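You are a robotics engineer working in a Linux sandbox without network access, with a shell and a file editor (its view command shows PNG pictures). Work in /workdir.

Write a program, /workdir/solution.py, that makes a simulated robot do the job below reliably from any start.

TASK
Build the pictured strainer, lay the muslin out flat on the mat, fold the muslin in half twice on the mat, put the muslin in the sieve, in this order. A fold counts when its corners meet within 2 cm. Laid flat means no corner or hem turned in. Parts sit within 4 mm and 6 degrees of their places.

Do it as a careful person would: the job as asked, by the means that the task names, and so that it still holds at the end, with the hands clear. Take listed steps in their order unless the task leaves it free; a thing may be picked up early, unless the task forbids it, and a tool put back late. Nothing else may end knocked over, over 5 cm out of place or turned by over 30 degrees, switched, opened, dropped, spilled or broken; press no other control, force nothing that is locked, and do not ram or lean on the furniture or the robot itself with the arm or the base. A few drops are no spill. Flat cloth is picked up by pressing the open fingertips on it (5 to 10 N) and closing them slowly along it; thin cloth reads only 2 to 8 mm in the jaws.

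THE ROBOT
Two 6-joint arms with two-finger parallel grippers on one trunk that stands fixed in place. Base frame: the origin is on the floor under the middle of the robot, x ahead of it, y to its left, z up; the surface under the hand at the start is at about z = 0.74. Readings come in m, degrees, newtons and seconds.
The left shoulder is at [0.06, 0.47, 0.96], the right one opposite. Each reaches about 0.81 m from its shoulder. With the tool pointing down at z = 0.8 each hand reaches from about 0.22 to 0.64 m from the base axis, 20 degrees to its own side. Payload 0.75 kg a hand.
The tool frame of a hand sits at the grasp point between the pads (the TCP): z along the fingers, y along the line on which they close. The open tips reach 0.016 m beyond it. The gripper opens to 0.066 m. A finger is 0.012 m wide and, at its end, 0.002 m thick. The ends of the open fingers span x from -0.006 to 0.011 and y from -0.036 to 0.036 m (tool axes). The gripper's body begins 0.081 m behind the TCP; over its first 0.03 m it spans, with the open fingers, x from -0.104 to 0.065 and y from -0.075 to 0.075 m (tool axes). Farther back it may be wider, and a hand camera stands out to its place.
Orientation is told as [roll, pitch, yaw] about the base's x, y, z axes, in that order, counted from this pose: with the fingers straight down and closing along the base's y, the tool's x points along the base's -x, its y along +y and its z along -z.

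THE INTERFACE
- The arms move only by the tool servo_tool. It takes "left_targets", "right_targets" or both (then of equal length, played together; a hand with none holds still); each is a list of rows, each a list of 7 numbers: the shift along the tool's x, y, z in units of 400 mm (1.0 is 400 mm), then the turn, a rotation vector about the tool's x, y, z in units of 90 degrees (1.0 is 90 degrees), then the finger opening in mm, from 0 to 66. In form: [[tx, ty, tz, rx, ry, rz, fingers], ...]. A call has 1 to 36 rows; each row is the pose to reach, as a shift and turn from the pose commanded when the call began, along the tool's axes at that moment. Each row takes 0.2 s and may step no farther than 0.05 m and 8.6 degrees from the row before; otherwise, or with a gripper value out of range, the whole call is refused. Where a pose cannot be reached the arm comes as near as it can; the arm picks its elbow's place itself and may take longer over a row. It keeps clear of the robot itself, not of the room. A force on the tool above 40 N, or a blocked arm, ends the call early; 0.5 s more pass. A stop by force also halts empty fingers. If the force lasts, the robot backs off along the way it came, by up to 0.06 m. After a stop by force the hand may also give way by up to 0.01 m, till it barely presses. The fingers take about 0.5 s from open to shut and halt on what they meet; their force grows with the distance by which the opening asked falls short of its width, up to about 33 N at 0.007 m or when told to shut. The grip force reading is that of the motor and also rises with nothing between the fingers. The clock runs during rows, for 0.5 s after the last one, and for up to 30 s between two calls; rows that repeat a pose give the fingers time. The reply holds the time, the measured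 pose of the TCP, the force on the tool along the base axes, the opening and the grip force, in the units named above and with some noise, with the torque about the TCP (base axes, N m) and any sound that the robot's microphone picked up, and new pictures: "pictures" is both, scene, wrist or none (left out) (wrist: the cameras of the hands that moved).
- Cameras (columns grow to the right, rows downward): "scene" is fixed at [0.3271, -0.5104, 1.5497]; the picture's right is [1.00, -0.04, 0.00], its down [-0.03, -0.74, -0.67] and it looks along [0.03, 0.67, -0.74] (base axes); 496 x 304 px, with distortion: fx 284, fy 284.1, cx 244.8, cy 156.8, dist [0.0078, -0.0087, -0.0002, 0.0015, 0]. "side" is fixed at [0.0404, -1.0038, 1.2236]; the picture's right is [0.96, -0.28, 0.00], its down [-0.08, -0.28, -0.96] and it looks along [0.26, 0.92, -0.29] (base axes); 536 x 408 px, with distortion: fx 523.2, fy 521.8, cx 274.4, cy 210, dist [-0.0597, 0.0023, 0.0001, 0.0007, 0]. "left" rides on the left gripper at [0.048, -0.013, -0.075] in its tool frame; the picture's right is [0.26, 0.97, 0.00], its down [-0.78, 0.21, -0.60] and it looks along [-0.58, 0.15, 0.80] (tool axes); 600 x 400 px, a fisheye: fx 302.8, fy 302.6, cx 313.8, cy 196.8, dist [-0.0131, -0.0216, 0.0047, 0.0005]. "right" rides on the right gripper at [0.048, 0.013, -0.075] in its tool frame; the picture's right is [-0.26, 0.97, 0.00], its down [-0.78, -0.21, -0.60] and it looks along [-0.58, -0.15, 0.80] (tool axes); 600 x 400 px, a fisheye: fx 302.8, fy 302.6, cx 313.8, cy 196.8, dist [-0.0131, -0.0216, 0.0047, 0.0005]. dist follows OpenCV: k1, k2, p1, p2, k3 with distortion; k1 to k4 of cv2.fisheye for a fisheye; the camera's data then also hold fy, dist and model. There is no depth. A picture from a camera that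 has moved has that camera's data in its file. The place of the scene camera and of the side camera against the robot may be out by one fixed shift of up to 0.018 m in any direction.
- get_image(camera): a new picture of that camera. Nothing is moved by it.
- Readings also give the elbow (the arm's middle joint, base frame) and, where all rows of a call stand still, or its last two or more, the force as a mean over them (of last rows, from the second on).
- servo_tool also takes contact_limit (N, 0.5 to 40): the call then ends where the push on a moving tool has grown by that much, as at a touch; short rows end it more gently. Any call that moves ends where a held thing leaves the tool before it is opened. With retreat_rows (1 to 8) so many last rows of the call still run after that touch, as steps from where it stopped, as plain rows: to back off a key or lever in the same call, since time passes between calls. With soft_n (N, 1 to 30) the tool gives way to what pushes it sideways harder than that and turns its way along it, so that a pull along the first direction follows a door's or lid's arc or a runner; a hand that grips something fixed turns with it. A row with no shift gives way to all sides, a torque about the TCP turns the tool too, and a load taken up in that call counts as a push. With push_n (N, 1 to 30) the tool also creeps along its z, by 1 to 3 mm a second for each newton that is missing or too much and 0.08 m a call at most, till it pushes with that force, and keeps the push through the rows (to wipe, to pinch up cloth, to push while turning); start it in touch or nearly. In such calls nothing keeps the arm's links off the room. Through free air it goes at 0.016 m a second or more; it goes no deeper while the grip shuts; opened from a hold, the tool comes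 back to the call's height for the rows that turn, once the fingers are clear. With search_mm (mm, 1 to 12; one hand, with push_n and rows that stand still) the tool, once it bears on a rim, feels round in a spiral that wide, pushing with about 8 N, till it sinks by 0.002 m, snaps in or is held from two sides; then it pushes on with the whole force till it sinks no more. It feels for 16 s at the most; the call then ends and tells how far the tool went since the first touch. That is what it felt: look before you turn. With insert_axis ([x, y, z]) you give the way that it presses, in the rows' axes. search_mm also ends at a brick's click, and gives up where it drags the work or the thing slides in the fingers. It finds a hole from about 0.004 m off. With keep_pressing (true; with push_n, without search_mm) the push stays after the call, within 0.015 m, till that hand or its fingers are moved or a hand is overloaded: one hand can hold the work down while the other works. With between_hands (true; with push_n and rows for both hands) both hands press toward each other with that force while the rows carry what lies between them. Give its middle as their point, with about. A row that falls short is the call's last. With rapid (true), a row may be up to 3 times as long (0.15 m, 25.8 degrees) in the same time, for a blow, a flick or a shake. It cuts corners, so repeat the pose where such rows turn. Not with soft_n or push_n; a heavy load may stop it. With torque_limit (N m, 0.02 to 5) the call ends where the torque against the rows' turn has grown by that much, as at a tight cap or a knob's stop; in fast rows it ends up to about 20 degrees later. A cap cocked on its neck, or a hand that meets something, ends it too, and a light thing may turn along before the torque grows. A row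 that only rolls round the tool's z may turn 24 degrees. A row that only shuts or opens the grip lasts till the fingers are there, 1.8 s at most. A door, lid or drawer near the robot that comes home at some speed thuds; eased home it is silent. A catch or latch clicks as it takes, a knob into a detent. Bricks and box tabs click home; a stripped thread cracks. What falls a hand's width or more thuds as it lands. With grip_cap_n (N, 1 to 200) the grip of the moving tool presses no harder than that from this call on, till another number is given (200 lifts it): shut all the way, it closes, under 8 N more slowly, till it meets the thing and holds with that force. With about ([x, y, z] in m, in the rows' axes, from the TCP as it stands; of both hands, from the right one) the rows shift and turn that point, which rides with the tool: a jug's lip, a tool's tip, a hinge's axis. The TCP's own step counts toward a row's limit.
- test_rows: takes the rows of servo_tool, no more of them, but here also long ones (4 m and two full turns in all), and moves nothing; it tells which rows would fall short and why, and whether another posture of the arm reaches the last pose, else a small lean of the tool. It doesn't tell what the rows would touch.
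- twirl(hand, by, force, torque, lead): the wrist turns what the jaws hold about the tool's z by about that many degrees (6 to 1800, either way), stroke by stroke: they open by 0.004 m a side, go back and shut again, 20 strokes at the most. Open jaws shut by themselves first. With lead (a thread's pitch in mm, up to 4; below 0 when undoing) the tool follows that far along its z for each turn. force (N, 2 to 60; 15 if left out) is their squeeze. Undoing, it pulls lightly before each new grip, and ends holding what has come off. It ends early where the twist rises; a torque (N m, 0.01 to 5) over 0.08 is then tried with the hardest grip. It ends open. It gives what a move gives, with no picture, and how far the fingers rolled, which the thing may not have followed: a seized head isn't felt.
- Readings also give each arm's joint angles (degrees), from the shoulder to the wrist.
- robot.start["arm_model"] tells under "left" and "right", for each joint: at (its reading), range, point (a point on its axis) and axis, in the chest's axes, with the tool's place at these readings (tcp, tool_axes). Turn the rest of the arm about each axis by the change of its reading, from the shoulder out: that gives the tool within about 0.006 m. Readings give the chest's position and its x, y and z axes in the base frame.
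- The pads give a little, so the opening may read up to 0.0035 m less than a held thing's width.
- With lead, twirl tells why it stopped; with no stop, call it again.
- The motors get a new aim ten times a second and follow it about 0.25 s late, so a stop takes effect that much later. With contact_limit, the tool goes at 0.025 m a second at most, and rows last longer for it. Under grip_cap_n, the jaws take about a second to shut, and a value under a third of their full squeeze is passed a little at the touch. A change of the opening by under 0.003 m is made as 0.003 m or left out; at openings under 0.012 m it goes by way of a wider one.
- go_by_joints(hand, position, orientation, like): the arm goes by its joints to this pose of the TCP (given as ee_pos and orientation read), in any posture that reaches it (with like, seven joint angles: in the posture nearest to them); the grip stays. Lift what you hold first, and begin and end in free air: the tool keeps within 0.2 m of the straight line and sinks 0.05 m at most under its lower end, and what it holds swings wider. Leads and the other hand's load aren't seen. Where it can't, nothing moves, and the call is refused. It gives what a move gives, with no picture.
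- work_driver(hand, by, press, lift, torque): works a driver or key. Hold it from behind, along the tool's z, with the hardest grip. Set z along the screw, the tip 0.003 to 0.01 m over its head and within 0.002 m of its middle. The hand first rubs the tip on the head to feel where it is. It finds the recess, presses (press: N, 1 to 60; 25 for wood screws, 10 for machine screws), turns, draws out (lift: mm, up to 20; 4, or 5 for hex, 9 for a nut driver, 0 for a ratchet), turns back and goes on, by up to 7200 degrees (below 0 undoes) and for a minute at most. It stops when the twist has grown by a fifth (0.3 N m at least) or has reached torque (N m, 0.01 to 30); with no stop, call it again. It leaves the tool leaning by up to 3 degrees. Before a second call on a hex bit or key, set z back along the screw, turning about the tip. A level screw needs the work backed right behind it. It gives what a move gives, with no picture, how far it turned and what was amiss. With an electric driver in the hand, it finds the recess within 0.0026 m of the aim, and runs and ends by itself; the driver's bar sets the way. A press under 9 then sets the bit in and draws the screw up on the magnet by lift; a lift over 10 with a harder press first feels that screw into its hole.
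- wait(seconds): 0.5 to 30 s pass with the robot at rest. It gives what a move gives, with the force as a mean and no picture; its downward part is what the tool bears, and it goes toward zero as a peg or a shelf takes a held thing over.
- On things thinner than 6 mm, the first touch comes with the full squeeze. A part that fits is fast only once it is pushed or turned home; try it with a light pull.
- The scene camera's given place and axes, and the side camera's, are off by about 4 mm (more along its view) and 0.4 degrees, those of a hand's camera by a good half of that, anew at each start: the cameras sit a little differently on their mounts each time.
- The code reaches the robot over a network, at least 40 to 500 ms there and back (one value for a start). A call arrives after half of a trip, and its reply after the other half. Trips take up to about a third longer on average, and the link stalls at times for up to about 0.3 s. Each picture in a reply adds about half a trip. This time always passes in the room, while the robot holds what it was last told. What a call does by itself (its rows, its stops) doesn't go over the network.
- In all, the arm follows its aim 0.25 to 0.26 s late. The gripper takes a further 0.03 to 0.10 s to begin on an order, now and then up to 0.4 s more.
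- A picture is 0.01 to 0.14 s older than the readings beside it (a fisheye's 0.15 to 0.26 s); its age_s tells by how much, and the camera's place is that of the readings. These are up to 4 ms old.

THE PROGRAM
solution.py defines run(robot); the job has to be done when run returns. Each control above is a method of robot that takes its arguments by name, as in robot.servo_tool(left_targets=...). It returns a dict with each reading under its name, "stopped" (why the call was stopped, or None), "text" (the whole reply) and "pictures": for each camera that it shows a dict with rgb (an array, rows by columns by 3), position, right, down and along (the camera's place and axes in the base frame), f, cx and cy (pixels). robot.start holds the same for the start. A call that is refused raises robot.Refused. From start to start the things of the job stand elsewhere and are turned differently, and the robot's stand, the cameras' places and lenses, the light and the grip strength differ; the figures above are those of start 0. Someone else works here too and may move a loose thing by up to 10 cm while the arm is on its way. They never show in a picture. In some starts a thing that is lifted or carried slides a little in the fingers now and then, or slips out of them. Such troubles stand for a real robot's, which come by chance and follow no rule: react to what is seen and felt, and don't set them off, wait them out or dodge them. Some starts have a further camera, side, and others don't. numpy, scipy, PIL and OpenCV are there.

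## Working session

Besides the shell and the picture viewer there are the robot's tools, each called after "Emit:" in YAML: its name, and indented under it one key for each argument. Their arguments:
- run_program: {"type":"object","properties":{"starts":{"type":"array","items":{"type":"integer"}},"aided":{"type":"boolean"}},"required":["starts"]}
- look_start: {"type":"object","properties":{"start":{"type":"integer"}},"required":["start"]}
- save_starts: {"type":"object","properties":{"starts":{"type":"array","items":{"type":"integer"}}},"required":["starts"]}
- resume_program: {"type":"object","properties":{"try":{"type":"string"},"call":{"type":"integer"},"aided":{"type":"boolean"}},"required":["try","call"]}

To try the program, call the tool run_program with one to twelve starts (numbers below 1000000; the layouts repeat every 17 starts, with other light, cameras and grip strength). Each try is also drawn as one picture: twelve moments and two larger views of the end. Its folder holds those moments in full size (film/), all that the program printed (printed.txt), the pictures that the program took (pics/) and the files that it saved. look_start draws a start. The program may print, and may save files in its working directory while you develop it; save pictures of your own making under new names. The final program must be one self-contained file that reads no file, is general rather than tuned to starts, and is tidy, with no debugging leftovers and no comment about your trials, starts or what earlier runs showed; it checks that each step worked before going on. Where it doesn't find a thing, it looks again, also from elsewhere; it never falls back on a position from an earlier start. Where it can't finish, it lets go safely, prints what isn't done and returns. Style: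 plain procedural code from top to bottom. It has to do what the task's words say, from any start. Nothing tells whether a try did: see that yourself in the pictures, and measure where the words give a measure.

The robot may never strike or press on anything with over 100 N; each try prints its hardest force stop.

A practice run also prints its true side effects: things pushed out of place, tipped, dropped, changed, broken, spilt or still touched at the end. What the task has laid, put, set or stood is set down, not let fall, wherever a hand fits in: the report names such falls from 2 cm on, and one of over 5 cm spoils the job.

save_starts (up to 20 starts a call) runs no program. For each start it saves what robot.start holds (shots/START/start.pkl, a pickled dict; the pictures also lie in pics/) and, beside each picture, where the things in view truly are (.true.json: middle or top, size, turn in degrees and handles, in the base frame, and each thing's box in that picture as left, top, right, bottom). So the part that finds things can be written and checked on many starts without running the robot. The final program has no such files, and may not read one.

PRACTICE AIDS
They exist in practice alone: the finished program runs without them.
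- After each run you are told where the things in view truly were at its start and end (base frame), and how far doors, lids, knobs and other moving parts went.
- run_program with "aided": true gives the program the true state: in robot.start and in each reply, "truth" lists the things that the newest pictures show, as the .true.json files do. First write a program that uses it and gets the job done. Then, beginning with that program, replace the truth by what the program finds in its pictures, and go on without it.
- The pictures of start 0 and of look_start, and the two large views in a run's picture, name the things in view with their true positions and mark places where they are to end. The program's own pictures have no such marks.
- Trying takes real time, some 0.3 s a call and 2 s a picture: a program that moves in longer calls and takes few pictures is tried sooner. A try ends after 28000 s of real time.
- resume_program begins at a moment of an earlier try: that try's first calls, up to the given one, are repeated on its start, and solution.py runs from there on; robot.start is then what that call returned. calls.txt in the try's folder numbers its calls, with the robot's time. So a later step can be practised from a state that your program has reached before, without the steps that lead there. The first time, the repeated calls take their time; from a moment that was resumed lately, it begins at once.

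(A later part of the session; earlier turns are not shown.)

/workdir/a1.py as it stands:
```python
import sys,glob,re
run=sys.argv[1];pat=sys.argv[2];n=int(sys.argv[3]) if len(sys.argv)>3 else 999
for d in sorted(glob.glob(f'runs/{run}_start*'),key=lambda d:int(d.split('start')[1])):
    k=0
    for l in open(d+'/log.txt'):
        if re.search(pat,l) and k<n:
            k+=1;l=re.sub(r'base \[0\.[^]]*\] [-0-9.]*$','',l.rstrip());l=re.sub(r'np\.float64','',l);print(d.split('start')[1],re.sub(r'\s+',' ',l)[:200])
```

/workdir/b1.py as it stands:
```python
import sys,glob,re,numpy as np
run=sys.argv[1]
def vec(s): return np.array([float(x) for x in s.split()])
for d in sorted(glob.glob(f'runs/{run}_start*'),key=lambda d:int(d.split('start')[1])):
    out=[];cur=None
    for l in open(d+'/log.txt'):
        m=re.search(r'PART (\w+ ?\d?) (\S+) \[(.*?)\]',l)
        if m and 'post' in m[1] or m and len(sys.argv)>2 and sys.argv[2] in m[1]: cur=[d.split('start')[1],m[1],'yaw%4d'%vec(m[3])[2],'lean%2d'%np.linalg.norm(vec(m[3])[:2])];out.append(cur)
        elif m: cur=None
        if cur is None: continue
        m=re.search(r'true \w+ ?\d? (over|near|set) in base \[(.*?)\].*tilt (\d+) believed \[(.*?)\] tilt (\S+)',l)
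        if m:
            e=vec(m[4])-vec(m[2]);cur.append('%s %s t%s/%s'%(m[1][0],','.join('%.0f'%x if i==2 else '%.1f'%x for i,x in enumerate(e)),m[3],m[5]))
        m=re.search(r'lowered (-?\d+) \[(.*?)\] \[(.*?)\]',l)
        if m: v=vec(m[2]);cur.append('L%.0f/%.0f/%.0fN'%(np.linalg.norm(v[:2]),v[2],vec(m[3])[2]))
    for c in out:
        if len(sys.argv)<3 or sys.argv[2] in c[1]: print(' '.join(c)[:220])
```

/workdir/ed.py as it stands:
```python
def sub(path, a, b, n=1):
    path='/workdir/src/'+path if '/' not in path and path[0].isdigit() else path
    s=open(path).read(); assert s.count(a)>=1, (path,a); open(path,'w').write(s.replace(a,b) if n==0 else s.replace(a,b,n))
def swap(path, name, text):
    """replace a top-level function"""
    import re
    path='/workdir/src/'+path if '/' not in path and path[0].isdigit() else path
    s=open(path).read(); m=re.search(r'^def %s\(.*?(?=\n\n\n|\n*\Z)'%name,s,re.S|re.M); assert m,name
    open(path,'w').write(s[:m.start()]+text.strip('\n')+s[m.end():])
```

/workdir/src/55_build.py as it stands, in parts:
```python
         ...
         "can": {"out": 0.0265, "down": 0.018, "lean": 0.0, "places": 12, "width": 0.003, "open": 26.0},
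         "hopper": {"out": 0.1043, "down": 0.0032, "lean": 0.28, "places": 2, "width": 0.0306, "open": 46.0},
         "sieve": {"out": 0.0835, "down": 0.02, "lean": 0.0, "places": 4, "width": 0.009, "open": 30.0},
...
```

```bash
cd /workdir; python3 a1.py 030 'RES' | cut -c1-170 | sed -E 's/\[ ?[0-9]+ [0-9.]+\] RES//' | sort -k2,3 ; python3 a1.py 030 'at grasp' | head -12
```

```text
17  0.06 -0.002 open 28.9 [(33, (10, 0)), (33, (10, 0)), (20, (9, 0)), (21, (9, 0)), (17, (9, 0)), (13, (9, 0)), (13, (8, 0))]
18  0.06 -0.002 open 29.0 [(26, (11, 0)), (27, (11, 0)), (17, (11, 0)), (17, (11, 0)), (14, (11, 0)), (12, (4, 3))]
19  0.06 -0.002 open 29.3 [(28, (9, 1)), (29, (9, 1)), (29, (9, 1)), (18, (9, 1)), (18, (9, 1)), (14, (9, 1)), (12, (4, 3))]
20  0.06 -0.002 open 29.1 [(33, (10, 0)), (33, (10, 0)), (20, (10, 0)), (20, (10, 0)), (17, (10, 0)), (14, (10, 1)), (14, (10, 1))]
24  0.06 -0.002 open 29.3 [(20, (10, 1)), (20, (10, 1)), (13, (5, 3))]
25  0.06 -0.002 open 29.1 [(33, (12, 0)), (32, (12, 0)), (21, (11, 0)), (20, (11, 0)), (17, (11, 0)), (14, (11, 1)), (14, (10, 1))]
17  0.1 -0.0015 open 29.3 [(33, (11, 0)), (33, (11, 0)), (21, (11, 0)), (20, (11, 0)), (17, (10, 0)), (13, (11, 1)), (14, (11, 1))]
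18  0.1 -0.0015 open 29.0 [(27, (13, 1)), (27, (13, 1)), (17, (13, 1)), (16, (13, 1)), (14, (13, 0)), (12, (4, 4))]
19  0.1 -0.0015 open 29.3 [(29, (10, 0)), (29, (10, 0)), (30, (10, 0)), (18, (10, 0)), (18, (10, 0)), (16, (4, 3))]
20  0.1 -0.0015 open 29.2 [(33, (11, 0)), (33, (11, 0)), (21, (11, 1)), (21, (11, 1)), (16, (11, 0)), (14, (11, 1)), (13, (12, 1))]
23  0.1 -0.0015 open 29.3 [(33, (11, 1)), (33, (11, 1)), (21, (11, 1)), (21, (11, 1)), (16, (12, 1)), (13, (12, 1)), (14, (12, 1))]
24  0.1 -0.0015 open 29.4 [(20, (10, 0)), (20, (11, 0)), (13, (11, 0)), (10, (4, 3))]
25  0.1 -0.0015 open 29.2 [(33, (12, 0)), (33, (11, 0)), (20, (11, 0)), (20, (11, 0)), (17, (11, 0)), (13, (11, 0)), (14, (11, 0))]
19  0.1 0.0 open 29.3 [(29, (10, 1)), (29, (10, 1)), (29, (10, 1)), (18, (10, 1)), (18, (10, 1)), (15, (11, 1)), (11, (4, 4))]
20  0.1 0.0 open 29.1 [(33, (12, 0)), (33, (12, 0)), (21, (12, 0)), (20, (12, 0)), (16, (13, 0)), (14, (4, 4))]
22  0.1 0.0 open 29.2 [(33, (12, 1)), (33, (12, 1)), (20, (12, 1)), (20, (12, 1)), (16, (11, 0)), (14, (12, 1)), (11, (4, 3))]
23  0.1 0.0 open 29.0 [(33, (12, 0)), (33, (12, 0)), (21, (12, 0)), (21, (12, 0)), (17, (5, 4))]
17  0.14 -0.0005 open 29.3 [(33, (10, 0)), (33, (10, 0)), (20, (10, 0)), (20, (10, 0)), (18, (10, 0)), (13, (10, 0)), (13, (10, 0))]
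18  0.14 -0.0005 open 29.4 [(27, (12, 0)), (26, (12, 0)), (17, (4, 4))]
19  0.14 -0.0005 open 29.3 [(29, (11, 0)), (29, (11, 0)), (29, (11, 0)), (18, (11, 0)), (18, (11, 0)), (15, (11, 0)), (12, (4, 3))]
22  0.14 -0.0005 open 29.2 [(33, (10, 0)), (32, (10, 0)), (20, (10, 0)), (20, (10, 0)), (17, (4, 3))]
23  0.14 -0.0005 open 29.3 [(33, (12, 0)), (33, (12, 0)), (20, (12, 0)), (20, (12, 0)), (17, (12, 0)), (14, (6, 4))]
24  0.14 -0.0005 open 29.5 [(20, (10, 0)), (20, (10, 0)), (13, (4, 3))]
25  0.14 -0.0005 open 29.2 [(33, (12, 0)), (33, (12, 0)), (20, (12, 0)), (21, (12, 0)), (17, (12, 0)), (14, (5, 4))]
18  0.14 -0.003 not taken
19  0.14 -0.003 open 29.3 [(28, (11, 1)), (28, (11, 1)), (29, (11, 1)), (18, (11, 1)), (18, (11, 1)), (14, (4, 3))]
20  0.14 -0.003 open 29.3 [(32, (11, 0)), (33, (11, 0)), (21, (10, 0)), (21, (10, 0)), (16, (11, 0)), (14, (11, 0)), (14, (11, 0))]
22  0.14 -0.003 open 29.2 [(34, (11, 0)), (32, (11, 0)), (21, (11, 0)), (20, (11, 0)), (17, (11, 0)), (14, (4, 3))]
25  0.14 -0.003 open 29.2 [(33, (13, 1)), (33, (13, 1)), (21, (13, 1)), (21, (13, 1)), (17, (13, 1)), (13, (13, 1)), (14, (13, 1))]
17  0.2 0.0005 open 29.3 [(34, (11, 0)), (33, (11, 0)), (20, (10, 0)), (20, (11, 0)), (17, (11, 1)), (13, (4, 4))]
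18  0.2 0.0005 open 29.4 [(27, (11, 0)), (27, (11, 0)), (17, (4, 3))]
22  0.2 0.0005 open 29.2 [(33, (11, 0)), (33, (11, 0)), (21, (4, 4))]
23  0.2 0.0005 open 29.3 [(33, (11, 0)), (33, (12, 0)), (21, (11, 1)), (20, (11, 1)), (17, (5, 3))]
24  0.2 0.0005 open 29.6 [(20, (10, 1)), (20, (10, 1)), (13, (4, 3))]
25  0.2 0.0005 open 29.4 [(33, (11, 0)), (34, (12, 0)), (21, (12, 0)), (21, (12, 0)), (16, (5, 4))]
17  0.28 0.001 open 29.3 [(33, (10, 0)), (33, (11, 0)), (20, (4, 3))]
20  0.28 0.001 open 29.4 [(33, (10, 0)), (33, (10, 0)), (20, (4, 3))]
22  0.28 0.001 open 29.2 [(33, (11, 0)), (33, (11, 0)), (20, (4, 4))]
23  0.28 0.001 not taken
24  0.28 0.001 open 29.6 [(20, (4, 4))]
17 [ 17 86.6] at grasp [0.2739 0.317 0.7042] [-0.4 0.3 0.2]
17 [ 27 104.5] at grasp [-0.7757 -0.0905 -0.0221] [ 0. -0.2 -0.3]
17 [ 40 125.9] at grasp [-0.0135 -0.4322 0.2344] [-0.3 -1.8 -1.3]
17 [ 54 148.6] at grasp [0.0589 1.0726 1.0539] [-2. -2. 6.1]
17 [ 70 174.7] at grasp [0.514 1.5106 1.6476] [0.4 2.3 8.4]
18 [ 17 82.7] at grasp [0.4525 0.3084 0.0559] [-0.9 -0.2 -0.2]
18 [ 29 102.5] at grasp [ 0.7031 -0.403 0.2999] [ 0.2 0.2 -0.6]
18 [ 39 118.4] at grasp [-0.5268 0.0297 0.9162] [-1.9 -0.2 4.2]
18 [ 52 138.3] at grasp [-0.4888 -0.0316 0.8816] [-1.8 -1.4 2.2]
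19 [ 18 89.1] at grasp [-0.7424 0.3881 -0.438 ] [ 0.2 -1.2 -1.3]
19 [ 33 113.9] at grasp [0.4025 1.1097 0.1845] [0.4 0.8 1. ]
19 [ 46 135.9] at grasp [0.5518 0.7347 1.1415] [ 0.3 -0.3 0. ]
```

```bash
cd /workdir; python3 - <<'E'
from ed import *
sub('src/55_build.py','"out": 0.1043, "down": 0.0032, "lean": 0.28','"out": 0.1043, "down": 0.0032, "lean": 0.085')
E
python3 a1.py 029 'stopped|BUILT|TIGHT|REFUSED' | grep -v "held thing left" | cut -c1-200; python3 b1.py 029 2>/dev/null | tail -30
```

```text
17 [135 351.3] BUILT True
18 [147 365.9] BUILT False
18 [263 718.0] stopped: stopped in row 29 (left hand): the force on the tool passed its limit at 47 N (the readings are from after the stop); the commanded pose is now the measured one
18 [264 720.0] stopped: stopped in row 8 (left hand): the force on the tool passed its limit at 53 N (the readings are from after the stop); the commanded pose is now the measured one
18 [371 1036.8] stopped: stopped in row 5 (left hand): the force on the tool passed its limit at 46 N (the readings are from after the stop); the commanded pose is now the measured one
18 [380 1050.8] stopped: stopped in row 9 (left hand): the force on the tool passed its limit at 40 N (the readings are from after the stop); the commanded pose is now the measured one
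19 [146 404.7] BUILT False
20 [122 351.5] BUILT True
21 [154 407.9] BUILT True
21 [207 562.8] REFUSED go_by_joints it found no way there; nothing moved
21 [208 562.8] REFUSED go_by_joints it found no way there; nothing moved
22 [179 453.5] BUILT True
23 [148 351.3] BUILT True
24 [156 379.9] BUILT False
25 [134 429.0] BUILT True
26 [151 407.1] BUILT False
27 [154 392.1] BUILT True
28 [149 418.8] BUILT False
21 post 2 yaw  70 lean 0 o 1.2,0.2,0 t1/0.1 n -0.2,0.9,0 t1/1.1 L1/5/-0N L2/0/6N s 1.5,-0.1,1 t0/0.4
21 post 4 yaw   6 lean 0 o 1.3,-1.5,2 t1/0.5 n -0.1,-1.0,0 t0/0.1 L5/11/12N n 0.1,-0.7,1 t5/4.7 L0/5/-1N L4/1/9N s -0.5,-0.2,0 t0/0.2
22 post 1 yaw  54 lean 0 o 2.0,-1.2,-0 t1/0.3 n 2.3,-0.2,0 t0/0.5 L1/5/-0N L2/1/9N s 1.5,0.5,1 t0/0.3
22 post 3 yaw -10 lean 0 o 1.0,-0.2,2 t1/0.0 n 0.5,-1.0,1 t0/0.1 L1/4/-1N L2/1/12N s 0.2,-0.4,1 t0/0.1
22 post 2 yaw  69 lean 0 o 2.1,0.0,-1 t1/0.2 n 3.0,0.7,0 t0/0.2 L3/11/9N n 2.4,0.7,-0 t2/2.3 L2/11/9N n 1.4,0.8,0 t1/0.8 L2/11/7N n 1.4,-0.7,-0 t1/1.3 L1/4/0N L1/-0/4N s 1.9,-0.2,1 t0/0.1
22 post 4 yaw  39 lean 6 o 1.0,0.2,1 t0/0.1 n -1.2,-0.2,0 t0/0.3 L1/5/-1N L2/1/8N s -0.6,0.4,2 t0/0.2
23 post 1 yaw  56 lean 0 o -0.1,0.8,2 t1/0.2 n 2.0,-1.2,0 t0/0.2 L5/11/14N n 1.9,-1.2,2 t3/2.6 L5/11/3N n 1.2,-1.2,1 t0/0.6 L1/5/-0N L2/1/4N s 0.7,-0.9,1 t0/0.2
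23 post 3 yaw   9 lean 0 o -0.6,-2.2,2 t0/0.3 n -0.4,-1.0,1 t0/0.0 L9/11/15N n -0.2,-1.0,1 t4/4.2 L9/11/16N n 0.0,-1.1,1 t5/5.1 L0/4/0N L3/1/9N s -0.1,-0.8,2 t0/0.0
23 post 4 yaw  70 lean 0 o 0.6,0.8,3 t0/0.2 n 2.3,-0.8,1 t0/0.1 L1/5/-0N L2/1/-0N s 1.5,-0.6,1 t0/0.3
23 post 2 yaw  23 lean 6 o 0.9,-2.3,2 t1/0.3 n -0.4,-0.2,0 t0/0.2 L0/4/-1N L1/0/5N s -0.2,-0.4,1 t0/0.0
24 post 1 yaw -47 lean 0 o -0.6,-1.6,0 t1/0.2 n -0.6,-1.5,0 t0/0.2 L7/10/14N n -0.6,-2.9,-0 t4/2.6 L1/5/-0N L0/-1/1N s -0.7,-1.4,0 t0/0.1
24 post 3 yaw  26 lean 0 o 0.7,0.3,-0 t1/0.2 n 0.2,0.2,1 t0/0.1 L0/4/0N L4/0/12N s -0.3,0.6,1 t0/0.1
24 post 2 yaw  88 lean 0 o 2.8,-0.6,1 t1/0.1 n 2.4,-0.2,0 t0/0.2 L1/5/-2N L1/0/4N s 1.8,-1.0,-0 t0/0.2
24 post 4 yaw  23 lean 0 o 1.0,1.2,1 t1/0.1 n 0.6,0.5,0 t0/0.1 L0/4/-1N L1/0/7N s 0.8,1.0,1 t0/0.3
25 post 2 yaw -42 lean 0 o -1.1,0.7,0 t0/0.6 n -0.4,-1.9,1 t0/0.2 L1/4/1N L3/1/12N s -0.1,-1.1,1 t0/0.3
25 post 1 yaw   5 lean 0 o 0.9,-1.5,-0 t1/0.3 n -0.6,-1.2,1 t0/0.2 L1/4/-2N L3/1/9N s 0.3,-0.9,1 t0/0.2
25 post 3 yaw  93 lean 7 o 0.4,0.3,1 t0/0.5 n 1.6,-0.4,1 t0/0.1 L0/4/0N L1/1/9N s 0.7,0.8,0 t0/0.4
25 post 4 yaw  20 lean 0 o 1.0,1.2,0 t0/0.2 n -0.8,0.3,0 t0/0.2 L1/5/1N L1/0/7N s 0.0,1.2,0 t0/0.2
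26 post 2 yaw  60 lean 0 o 0.6,-1.0,-0 t1/0.5 n 1.0,-0.2,-1 t0/0.5 L1/5/-0N L2/-1/6N s -0.9,-0.1,0 t0/2.3
26 post 1 yaw -13 lean 0 o -0.2,1.0,0 t1/0.0 n 0.1,-0.4,1 t0/0.1 L1/5/0N L2/1/11N s 0.1,-0.9,1 t0/0.1
26 post 4 yaw  70 lean 0 o 1.6,-2.0,-0 t0/0.2 n 1.7,-1.3,-1 t0/0.2 L2/10/8N n 1.1,-0.8,-2 t1/1.0 L1/6/0N L1/-2/2N s -0.5,-0.7,-1 t0/2.1
26 post 3 yaw  23 lean 0 o 2.1,0.2,-0 t1/0.2 n 0.2,1.5,-0 t0/0.3 L0/5/-1N L1/-0/6N s 0.3,0.4,0 t0/0.7
27 post 1 yaw -48 lean 0 o -0.9,1.1,-0 t1/0.1 n -0.3,-1.5,1 t0/0.2 L2/4/-2N L1/1/12N s -0.3,-0.8,1 t0/0.1
27 post 2 yaw   9 lean 0 o 0.5,1.2,0 t0/0.2 n 0.4,-0.3,2 t0/0.3 L0/4/-0N L3/1/12N s 0.4,0.0,1 t0/0.2
27 post 3 yaw  70 lean 0 o 1.1,-0.4,-1 t0/0.1 n 0.6,-0.3,21 t0/0.8 L5/15/17N n 0.7,-0.8,18 t0/0.5 L5/15/16N n 0.6,-0.7,12 t0/0.8 L4/12/13N n 0.2,0.0,10 t0/0.8 L4/10/8N n 0.9,-1.0,4 t1/2.5 L1/3/-0N L3/3/11N s -0.8,-0.2,1 
27 post 4 yaw  23 lean 0 o 0.3,0.7,1 t0/0.1 n 0.3,0.2,1 t0/0.3 L0/5/-1N L1/1/5N s 0.8,0.6,1 t0/0.2
28 post 2 yaw -43 lean 0 o 0.8,0.0,0 t1/0.0 n 0.4,-0.7,1 t0/0.2 L1/5/-1N L1/0/8N s 0.8,-0.6,1 t0/0.2
28 post 1 yaw  21 lean 0 o 0.5,-0.8,0 t0/0.1 n 0.2,-1.8,1 t0/0.4 L1/4/-0N L2/1/9N s 0.1,-1.9,1 t0/0.2
28 post 4 yaw -45 lean 7 o -1.1,-1.7,0 t0/0.3 n -0.5,0.0,1 t0/0.1 L1/5/-1N L2/1/5N s 0.4,-0.4,1 t0/0.1
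28 post 3 yaw   2 lean 0 o 0.8,-1.6,1 t0/1.0 n 0.3,-0.8,0 t0/0.2 L0/4/1N L3/0/10N s 0.1,0.7,1 t0/0.1
```

```bash
cd /workdir; cat src/45_map.py src/60_cloth.py src/63_pinch.py
```

```text
# ---------------------------------------------------------------- the table from above
# A map is an array over the table: its rows run along x and its columns along y.

CELL = 0.0015
MAP_START, MAP_END = np.array([0.18, -0.48]), np.array([0.78, 0.86])
MAP_XY = np.stack(np.meshgrid(*map(np.arange, MAP_START, MAP_END, [CELL, CELL]), indexing="ij"), -1)


def overhead(view, z):
    """The view's colours laid on the map at height z, and which cells it sees."""
    coarse = MAP_START + CELL * (np.stack(np.indices(-(-np.array(MAP_XY.shape[:2]) // 4)), -1) * 4 + 1.5)
    local = apply(inv(view["camera"]), np.dstack([coarse, np.full(coarse.shape[:2], z)]))
    uv = cv2.resize(project(view, local), None, fx=4, fy=4)[:MAP_XY.shape[0], :MAP_XY.shape[1]]
    near = np.linalg.norm(MAP_XY - view["camera"][:2, 3], axis=2) < 2.0 * (view["camera"][2, 3] - z)
    return sample(view["smooth"], uv), (sample(view["free"], uv, cv2.INTER_NEAREST) > 0) & near


def covered(T, half_x, half_y):
    """The cells inside a rectangle."""
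    local = (MAP_XY - T[:2, 3]) @ T[:2, :2]
    return (np.abs(local[..., 0]) < half_x) & (np.abs(local[..., 1]) < half_y)


def tidy(mask, opening=2, closing=2):
    mask = cv2.morphologyEx(mask.astype(np.uint8), cv2.MORPH_OPEN, disc(opening))
    return cv2.morphologyEx(mask, cv2.MORPH_CLOSE, disc(closing))


def patches(mask):
    """The outlines of a map's patches, counter-clockwise and in metres, largest first, each with its area."""
    found = []
    for contour in cv2.findContours(mask.astype(np.uint8), cv2.RETR_EXTERNAL, cv2.CHAIN_APPROX_NONE)[0]:
        points = MAP_START + CELL * contour[:, 0, ::-1]
        area = cv2.contourArea(points.astype(np.float32), True)
        found.append((abs(area), points if area > 0 else points[::-1]))
    return sorted(found, key=lambda patch: -patch[0])


def without_surroundings(w, view, above=TABLE, spared=None):
    """A copy of the view with the other arm masked, and what stands higher than `above`."""
    view = dict(view, free=view["free"].copy(), camera=camera_pose(w, view))
    to_camera = inv(view["camera"])
    for *middle, radius in view["other arm"]:
        hide(view, apply(to_camera, middle + 1.4 * radius * np.vstack([np.eye(3), -np.eye(3)])))
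    for name, (top, half_x, half_y) in w["blocks"].items():
        if name != spared and top[2, 3] > above:
            corners = [[x, y, z] for x in (-half_x, half_x) for y in (-half_y, half_y) for z in (0, above - top[2, 3])]
            hide(view, apply(to_camera @ top, corners))
    return view


# ---------------------------------------------------------------- seeing the muslin

SIDE = 0.24


def cloth_cells(w, view):
    """Which cells show muslin in this view, and which can be judged at all."""
    colour, seen = overhead(without_surroundings(w, view), MAT_TOP + 0.001)
    mat = place_of(w, "mat")
    on_mat, off_mat = covered(mat, MAT_HALF - 0.005, MAT_HALF - 0.005), ~covered(mat, MAT_HALF + 0.005, MAT_HALF + 0.005)
    red, blueness = colour[..., 0], colour[..., 2] - colour[..., 0]
    if (seen & off_mat).sum() < 200:
        blue, table_red = 60.0, 180.0
    else:
        blue = np.percentile(blueness[seen & off_mat], 65)
        table_red = np.median(red[seen & off_mat & (blueness > 0.6 * blue)])
    dark = table_red / 1.36
    if (seen & on_mat).sum() > 2000:
        dark = min(np.percentile(red[seen & on_mat], 15) * 1.05, dark * 1.15)
    white = np.percentile(red[seen], 99.5) if seen.any() else 255.0
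    pale = blueness < 0.42 * blue
    bright = red > dark + max(0.4 * (white - dark), 0.2 * dark)
    cloth = np.where(on_mat, bright, pale & np.where(off_mat, red > 0.6 * dark, bright))
    arm = cv2.dilate((red < 0.6 * dark).astype(np.uint8), disc(2)) > 0
    beside = MAP_XY[..., 1] < w["cloth_limit"]
    return cloth, seen & ~arm & beside & (on_mat | (table_red < 232) & (MAP_XY[..., 0] > TABLE_EDGE))


def find_cloth(w, views):
    """The muslin's outline as all these views agree on it, or None."""
    votes = [cloth_cells(w, view) for view in views]
    judged = np.any([seen for _, seen in votes], 0)
    mask = tidy(np.all([cloth | ~seen for cloth, seen in votes], 0) & judged)
    for area, points in patches(mask):
        cells = tuple(np.round((points - MAP_START) / CELL).astype(int).T)
        cut = cv2.dilate(np.pad(~judged, 1, constant_values=True).astype(np.uint8), disc(3))[1:-1, 1:-1][cells] > 0
        if 0.08 < area / SIDE ** 2 < 1.25 and cut.mean() < 0.45 and np.ptp(points, axis=0).max() < 1.6 * SIDE:
            return {"outline": evenly(points), "share": area / SIDE ** 2, "cut": points[cut],
                    "middle": np.r_[middle_of(points), MAT_TOP]}
    return None


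def middle_of(points):
    moments = cv2.moments(points.astype(np.float32))
    return np.array([moments["m10"], moments["m01"]]) / moments["m00"]


def evenly(points, step=0.002):
    """A closed outline, smoothed and cut into equal steps."""
    points = sum(np.roll(points, k, 0) for k in (-1, 0, 1)) / 3
    closed = np.vstack([points, points[:1]])
    length = np.r_[0, np.cumsum(np.linalg.norm(np.diff(closed, axis=0), axis=1))]
    return np.stack([np.interp(np.arange(0, length[-1], step), length, closed[:, k]) for k in (0, 1)], 1)


def fit_line(points):
    """A point on the best line, its direction along the points' order, and their scatter about it."""
    middle = points.mean(0)
    _, sizes, axes = np.linalg.svd(points - middle, full_matrices=False)
    return middle, axes[0] * np.sign(axes[0] @ (points[-1] - points[0])), sizes[1] / np.sqrt(len(points))


def cross2(a, b):
    return a[..., 0] * b[..., 1] - a[..., 1] * b[..., 0]


def jutting_points(cloth):
    """The places where the outline juts out, each with the way into the cloth and how much it is like a true corner."""
    outline, found = cloth["outline"], []
    before, after = unit(outline - np.roll(outline, 9, 0)), unit(np.roll(outline, -9, 0) - outline)
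    turn = np.arctan2(cross2(before, after), (before * after).sum(1))
    for k in np.flatnonzero((turn > 0.45) & (turn >= np.max([np.roll(turn, k) for k in range(-9, 10)], 0))):
        if len(cloth["cut"]) and np.linalg.norm(cloth["cut"] - outline[k], axis=1).min() < 0.008:
            continue
        _, first, rough_first = fit_line(np.roll(outline, -k, 0)[-20:-2])
        _, second, rough_second = fit_line(np.roll(outline, -k, 0)[3:21])
        angle = np.arctan2(cross2(first, second), first @ second)
        likeness = np.exp(-((angle - np.pi / 2) / 0.4) ** 2 - (max(rough_first, rough_second) / 0.003) ** 2
                          - (max(angle - turn[k], 0) / 0.5) ** 2)
        found.append({"point": np.r_[outline[k], MAT_TOP], "inward": bearing(after[k] - before[k] + second - first),
                      "turn": turn[k], "likeness": likeness, "index": k})
    return found


def four_sides(cloth):
    """The corners of the four-sided figure that fits the outline best, counter-clockwise, and the outline's worst miss."""
    outline = cloth["outline"]
    corners = cv2.boxPoints(cv2.minAreaRect(outline.astype(np.float32))).astype(float)
    corners = corners if cross2(corners[1] - corners[0], corners[2] - corners[1]) > 0 else corners[::-1]
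    for _ in range(2):
        sides = np.roll(corners, -1, 0) - corners
        depth = cross2(unit(sides), outline[:, None] - corners)
        along = ((outline[:, None] - corners) * sides).sum(2) / (sides ** 2).sum(1)
        lines = []
        for k in range(4):
            own = (np.abs(depth).argmin(1) == k) & (np.abs(along[:, k] - 0.5) < 0.4)
            if own.sum() < 8:
                return corners, 1.0
            lines.append(fit_line(outline[own][np.argsort(along[own, k])])[:2])
        corners = np.array([a + u * cross2(b - a, v) / cross2(u, v) for (a, u), (b, v) in zip(lines[-1:] + lines, lines)])
    depth = cross2(unit(np.roll(corners, -1, 0) - corners), outline[:, None] - corners)
    missing = np.linalg.norm(outline[:, None] - corners, axis=2).min(0)
    return corners, max(np.abs(depth.min(1)).max(), 0.7 * missing.max())


def corner_gaps(cloth):
    """The corners of the whole square that fits the outline best, and how far the outline falls short of each."""
    corners = four_sides(cloth)[0]
    spokes = ((corners - corners.mean(0)) @ [1, 1j] * (-1j) ** np.arange(4)).sum()
    ideal = (SIDE + 0.002) / np.sqrt(2) * spokes / abs(spokes) * 1j ** np.arange(4)
    ideal = corners.mean(0) + np.c_[ideal.real, ideal.imag]
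    return ideal, np.array([max(-depth_in(cloth, corner), 0.0) for corner in ideal])


def side_lengths(corners):
    return np.linalg.norm(np.roll(corners, -1, 0) - corners, axis=1)


def depth_in(cloth, point):
    """How far a point lies inside the muslin's outline."""
    return cv2.pointPolygonTest(1000 * cloth["outline"].astype(np.float32), (1000 * point[0], 1000 * point[1]), True) / 1000


def on_mat_by(w, point):
    """How far a point lies inside the mat's edge."""
    return MAT_HALF - np.abs(apply(inv(place_of(w, "mat")), [point[0], point[1], MAT_TOP])[:2]).max()


def has_folds(cloth, count):
    """Whether the outline is that of the muslin lying flat, or truly folded in half once or twice."""
    corners, miss = four_sides(cloth)
    sides = np.sort(side_lengths(corners))
    if count == 0:
        return cloth["share"] > 0.98 and corner_gaps(cloth)[1].max() < 0.007 and sides[0] > SIDE - 0.01
    over = sides - (SIDE / 2, SIDE / 2, SIDE / count, SIDE / count)
    return miss < 0.012 and over.min() > -0.016 and over.max() < 0.016


def look_at_cloth(w, target):
    """Find the muslin near the target, with both cameras if both hands reach there."""
    views, mat_seen = [], on_mat_by(w, target) < 0
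    loosen(w, "mat", 0.004, 0.025)
    for turn, distance in ((1.75, 0.42), (0.2, 0.38), (-1.0, 0.38)):
        poses = {hand: watch_pose(w, hand, target, -SIDES[hand] * turn, distance, 0.42 if turn > 1 else 0.0) for hand in HANDS}
        if turn < 1 or target[1] < -0.15 or poses["left"] is None:
            poses["left"] = park(w, "left")
        if poses["right"] is None:
            poses["right"] = park(w, "right")
        new = watch(w, poses)
        views += new
        mat_seen = any([observe(w, view, "mat", mat_shape) for view in new]) or mat_seen
        if not mat_seen and len(views) > 1:
            mat_seen = locate(w, "mat", views, MAT_TOP, 0.0004)
        cloth = find_cloth(w, views)
        if cloth is not None and len(cloth["cut"]) < 8:
            break
        if cloth is not None:
            target = cloth["middle"]
    return cloth


def search_cloth(w):
    """Find the muslin: on the mat or where the hands last left it, else anywhere on the free part of the table."""
    mat = place_of(w, "mat")[:3, 3]
    beside = [np.r_[x, y, MAT_TOP] for x, y in ((0.52, -0.22), (0.34, -0.26), (0.46, -0.46), (0.6, 0.02))]
    first = [mat] if w["on_mat"] else []
    for target in first + beside + [mat]:
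        cloth = look_at_cloth(w, target)
        if cloth is not None:
            w["on_mat"] = on_mat_by(w, cloth["middle"]) > -0.04
            print("seen", round(cloth["share"], 3), four_sides(cloth)[1], side_lengths(four_sides(cloth)[0]), "gaps", (corner_gaps(cloth)[1] * 1e3).round(), len(cloth["cut"])); cloth_state(w, "seen")  # DEV
            return cloth
    raise GiveUp("cannot find the muslin")


# ---------------------------------------------------------------- pinching the muslin
# A style tells where the outer and the inner finger start and where they meet, counted inward from the muslin's edge.
# A scoop sweeps the outer finger along the mat against the inner one, and takes all layers by a short tab;
# a ridge has both fingers on the cloth, and gathers its top layer alone.

SCOOP, WIDE_SCOOP, RIDGE = (-0.007, 0.021, 0.021), (-0.009, 0.035, 0.035), (0.006, 0.048, 0.027)
PINCH_PUSH, SCOOP_TILT, HEM_INSET = 7.0, 0.06, 0.008


def level_pose(w, hand, spot, yaw, wrist):
    """The pose with both fingertips level on the spot that leans most nearly as `wrist` tells, and its cost; or None."""
    for pitch in sorted(np.radians(np.arange(-50, 51, 5)), key=lambda pitch: abs(pitch - wrist @ heading(yaw))):
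        T = raised(at_tip(tool_axes(yaw, pitch), spot), 0.006 * abs(np.sin(pitch)))
        if fits(w, hand, T, 0.008) and fits(w, hand, raised(T, 0.04), 0.008):
            return (pitch / 0.6) ** 2 + 0.1 * wrap(yaw - outward(w, hand, spot)) ** 2, T
    return None


def grasps_at(w, hand, edge, way, style, wrist=np.zeros(3)):
    """The ways for a hand to pinch in this style from the edge point inward along `way`: its poses open and shut."""
    outer, inner, meet = style
    spot = edge + (outer + inner) / 2 * way
    spot[2] = (MAT_TOP if on_mat_by(w, edge + inner * way) > 0 else TABLE) + 0.001
    level = (on_mat_by(w, edge + outer * way) > 0) == (spot[2] > MAT_TOP)
    tilt = 0.0 if outer > 0 else SCOOP_TILT if level else SCOOP_TILT / 2
    found = []
    for cost, T in filter(None, (level_pose(w, hand, spot, bearing(way) + flip, wrist) for flip in (-np.pi / 2, np.pi / 2))):
        T = at_tip(rot(np.cross(way, UP) * tilt) @ T[:3, :3], tip_of(T))
        found.append({"cost": cost, "way": way, "style": style, "pose": T, "held": shifted(T, (meet - (outer + inner) / 2) * way)})
    return found


def closing_pose(grasp, opening):
    return between(grasp["held"], grasp["pose"], opening / opening_for(grasp))


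def on_one_level(w, edge, way, style):
    """Whether the mat's edge leaves the fingers free to close in this style."""
    outer, inner = (on_mat_by(w, edge + far * way) for far in style[:2])
    return max(outer, inner) < -0.006 or inner > 0.006 and outer > (0.001 if style[0] > 0 else -0.016)


def edge_grasps(w, hand, cloth, point, way, style):
    """The ways for a hand to pinch the muslin's edge near a point, closing along `way`."""
    for aside in sorted(np.arange(-0.024, 0.025, 0.002), key=abs):
        track = [point + aside * np.cross(UP, way) + far * way for far in np.arange(-0.01, 0.02, 0.001)]
        edge = next((spot for spot in track if depth_in(cloth, spot) > 0.0005), None)
        if edge is None or depth_in(cloth, edge + style[1] * way) < HEM_INSET:
            continue
        for extra, own in enumerate([style] + [tuple(np.add(RIDGE, deeper)) for deeper in np.arange(0.0, 0.035, 0.006)]):
            if on_one_level(w, edge, way, own):
                return [dict(grasp, cost=grasp["cost"] + 20 * abs(aside) + 0.6 * extra + (extra > 0))
                        for grasp in grasps_at(w, hand, edge, way, own)]
        break
    return []


def widened(grasp):
    """The grasp to try where this one came up empty."""
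    outer, inner, meet = grasp["style"]
    style = WIDE_SCOOP if outer < 0 else (outer - 0.007, inner + 0.007, meet)
    return dict(grasp, style=style, pose=shifted(grasp["pose"], (style[0] + style[1] - outer - inner) / 2 * grasp["way"]),
                held=shifted(grasp["held"], (style[2] - meet) * grasp["way"]))


def opening_for(grasp):
    return 1000 * (grasp["style"][1] - grasp["style"][0])


def holds_cloth(w, hand):
    return w[hand]["opening"] > 0.0008


def close_on_cloth(w, grasps):
    """Press the open fingertips down, close them slowly, and lift a little."""
    touch_down(w, {hand: grasp["pose"] for hand, grasp in grasps.items()})
    press(w, PINCH_PUSH, {hand: [opening_for(grasp)] for hand, grasp in grasps.items()})
    for h, g in grasps.items(): print('pressed', h, g["style"], miss_of(w, h, g["pose"], TIP) * 1e3, w[h]['force'], np.degrees(split_turn(w[h], g["pose"])).round())  # DEV
    goals, grips = {}, {}
    for hand, grasp in grasps.items():
        grips[hand] = [*np.linspace(opening_for(grasp), 13.0, 6), 0.0, 0.0, 0.0]
        sunk = miss_of(w, hand, grasp["pose"], TIP)[2]
        goals[hand] = [raised(closing_pose(grasp, grip), sunk) for grip in grips[hand][1:7]]
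    if not move_hands(w, goals, step=0.012, grip=grips, forces=dict.fromkeys(grasps, -PINCH_PUSH * UP)):
        press(w, PINCH_PUSH, dict.fromkeys(grasps, [0.0] * 2))
    for h, g in grasps.items(): print('shut', h, w[h]['opening'], miss_of(w, h, g["held"], TIP) * 1e3, w[h]['force'])  # DEV
    for _ in range(3):
        if move_hands(w, {hand: [raised(grasp["held"], 0.025)] for hand, grasp in grasps.items()}, step=0.012, grip=0.0):
            break
    print('lifted', [w[h]['opening'] for h in grasps])  # DEV
    regain_aims(w, grasps)


def come_over(w, poses, grips):
    """Bring these hands down to just above their poses, with the other one out of the way."""
    for hand in HANDS:
        if hand not in poses and np.linalg.norm(miss_of(w, hand, park(w, hand))) > 0.03:
            travel(w, {hand: park(w, hand)})
    travel(w, {hand: raised(T, 0.08) for hand, T in poses.items()}, {hand: [raised(T, 0.014)] for hand, T in poses.items()},
           grip=grips, learn=True)


def pinch(w, grasps):
    """Take the muslin with these grasps, widening those that come up empty; tell whether all hands hold it."""
    come_over(w, {hand: grasp["pose"] for hand, grasp in grasps.items()},
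              {hand: [opening_for(grasp)] for hand, grasp in grasps.items()})
    close_on_cloth(w, grasps)
    empty = {hand: widened(grasp) for hand, grasp in grasps.items() if not holds_cloth(w, hand)}
    if empty and clearance(w, {hand: grasp["pose"] for hand, grasp in empty.items()}) > 0:
        grasps.update(empty)
        move_hands(w, {hand: [raised(grasp["pose"], 0.016)] for hand, grasp in empty.items()},
                   grip={hand: [opening_for(grasp)] for hand, grasp in empty.items()})
        close_on_cloth(w, empty)
    if all(holds_cloth(w, hand) for hand in grasps):
        return True
    move_hands(w, {hand: [raised(grasp["held"], 0.003)] for hand, grasp in grasps.items()}, step=0.012)
    let_go(w, {hand: -grasp["way"] for hand, grasp in grasps.items()})
    return False


def carry(w, routes, step):
    """Take the muslin along the routes; if it slips, go on with what is still held. Tell whether it all arrived."""
    if not move_hands(w, routes, step=step) and any(holds_cloth(w, hand) for hand in routes):
        regain_aims(w, routes)
        move_hands(w, {hand: route[-1:] for hand, route in routes.items()}, step=step)
    return all(holds_cloth(w, hand) for hand in routes)


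def let_go(w, aways, stroke=0.03, force=0.0, poses=None):
    """Open the fingers and stroke them off the muslin, each hand its own way, so that the tab it held lies down."""
    poses = poses or {hand: tool(w, hand) for hand in aways}
    set_grips(w, aways, 16.0)
    ends = {}
    for hand, away in aways.items():
        steps = [shifted(poses[hand], share * stroke * away) for share in (1.0, 0.75, 0.5, 0.25, 0.0)]
        ends[hand] = next((T for T in steps if fits(w, hand, T, 0.002)), steps[-1])
    for goals, options in (({hand: [T] for hand, T in ends.items()}, {"step": 0.008, "forces": dict.fromkeys(ends, -force * UP)}),
                           ({hand: [raised(T, 0.07)] for hand, T in ends.items()}, {})):
        for _ in range(3):
            if move_hands(w, goals, grip=16.0, **options):
                break
        print("stroked", *[(h, miss_of(w, h, goals[h][0], TIP) * 1e3, w[h]["force"]) for h in goals]) if options else 0  # DEV
```

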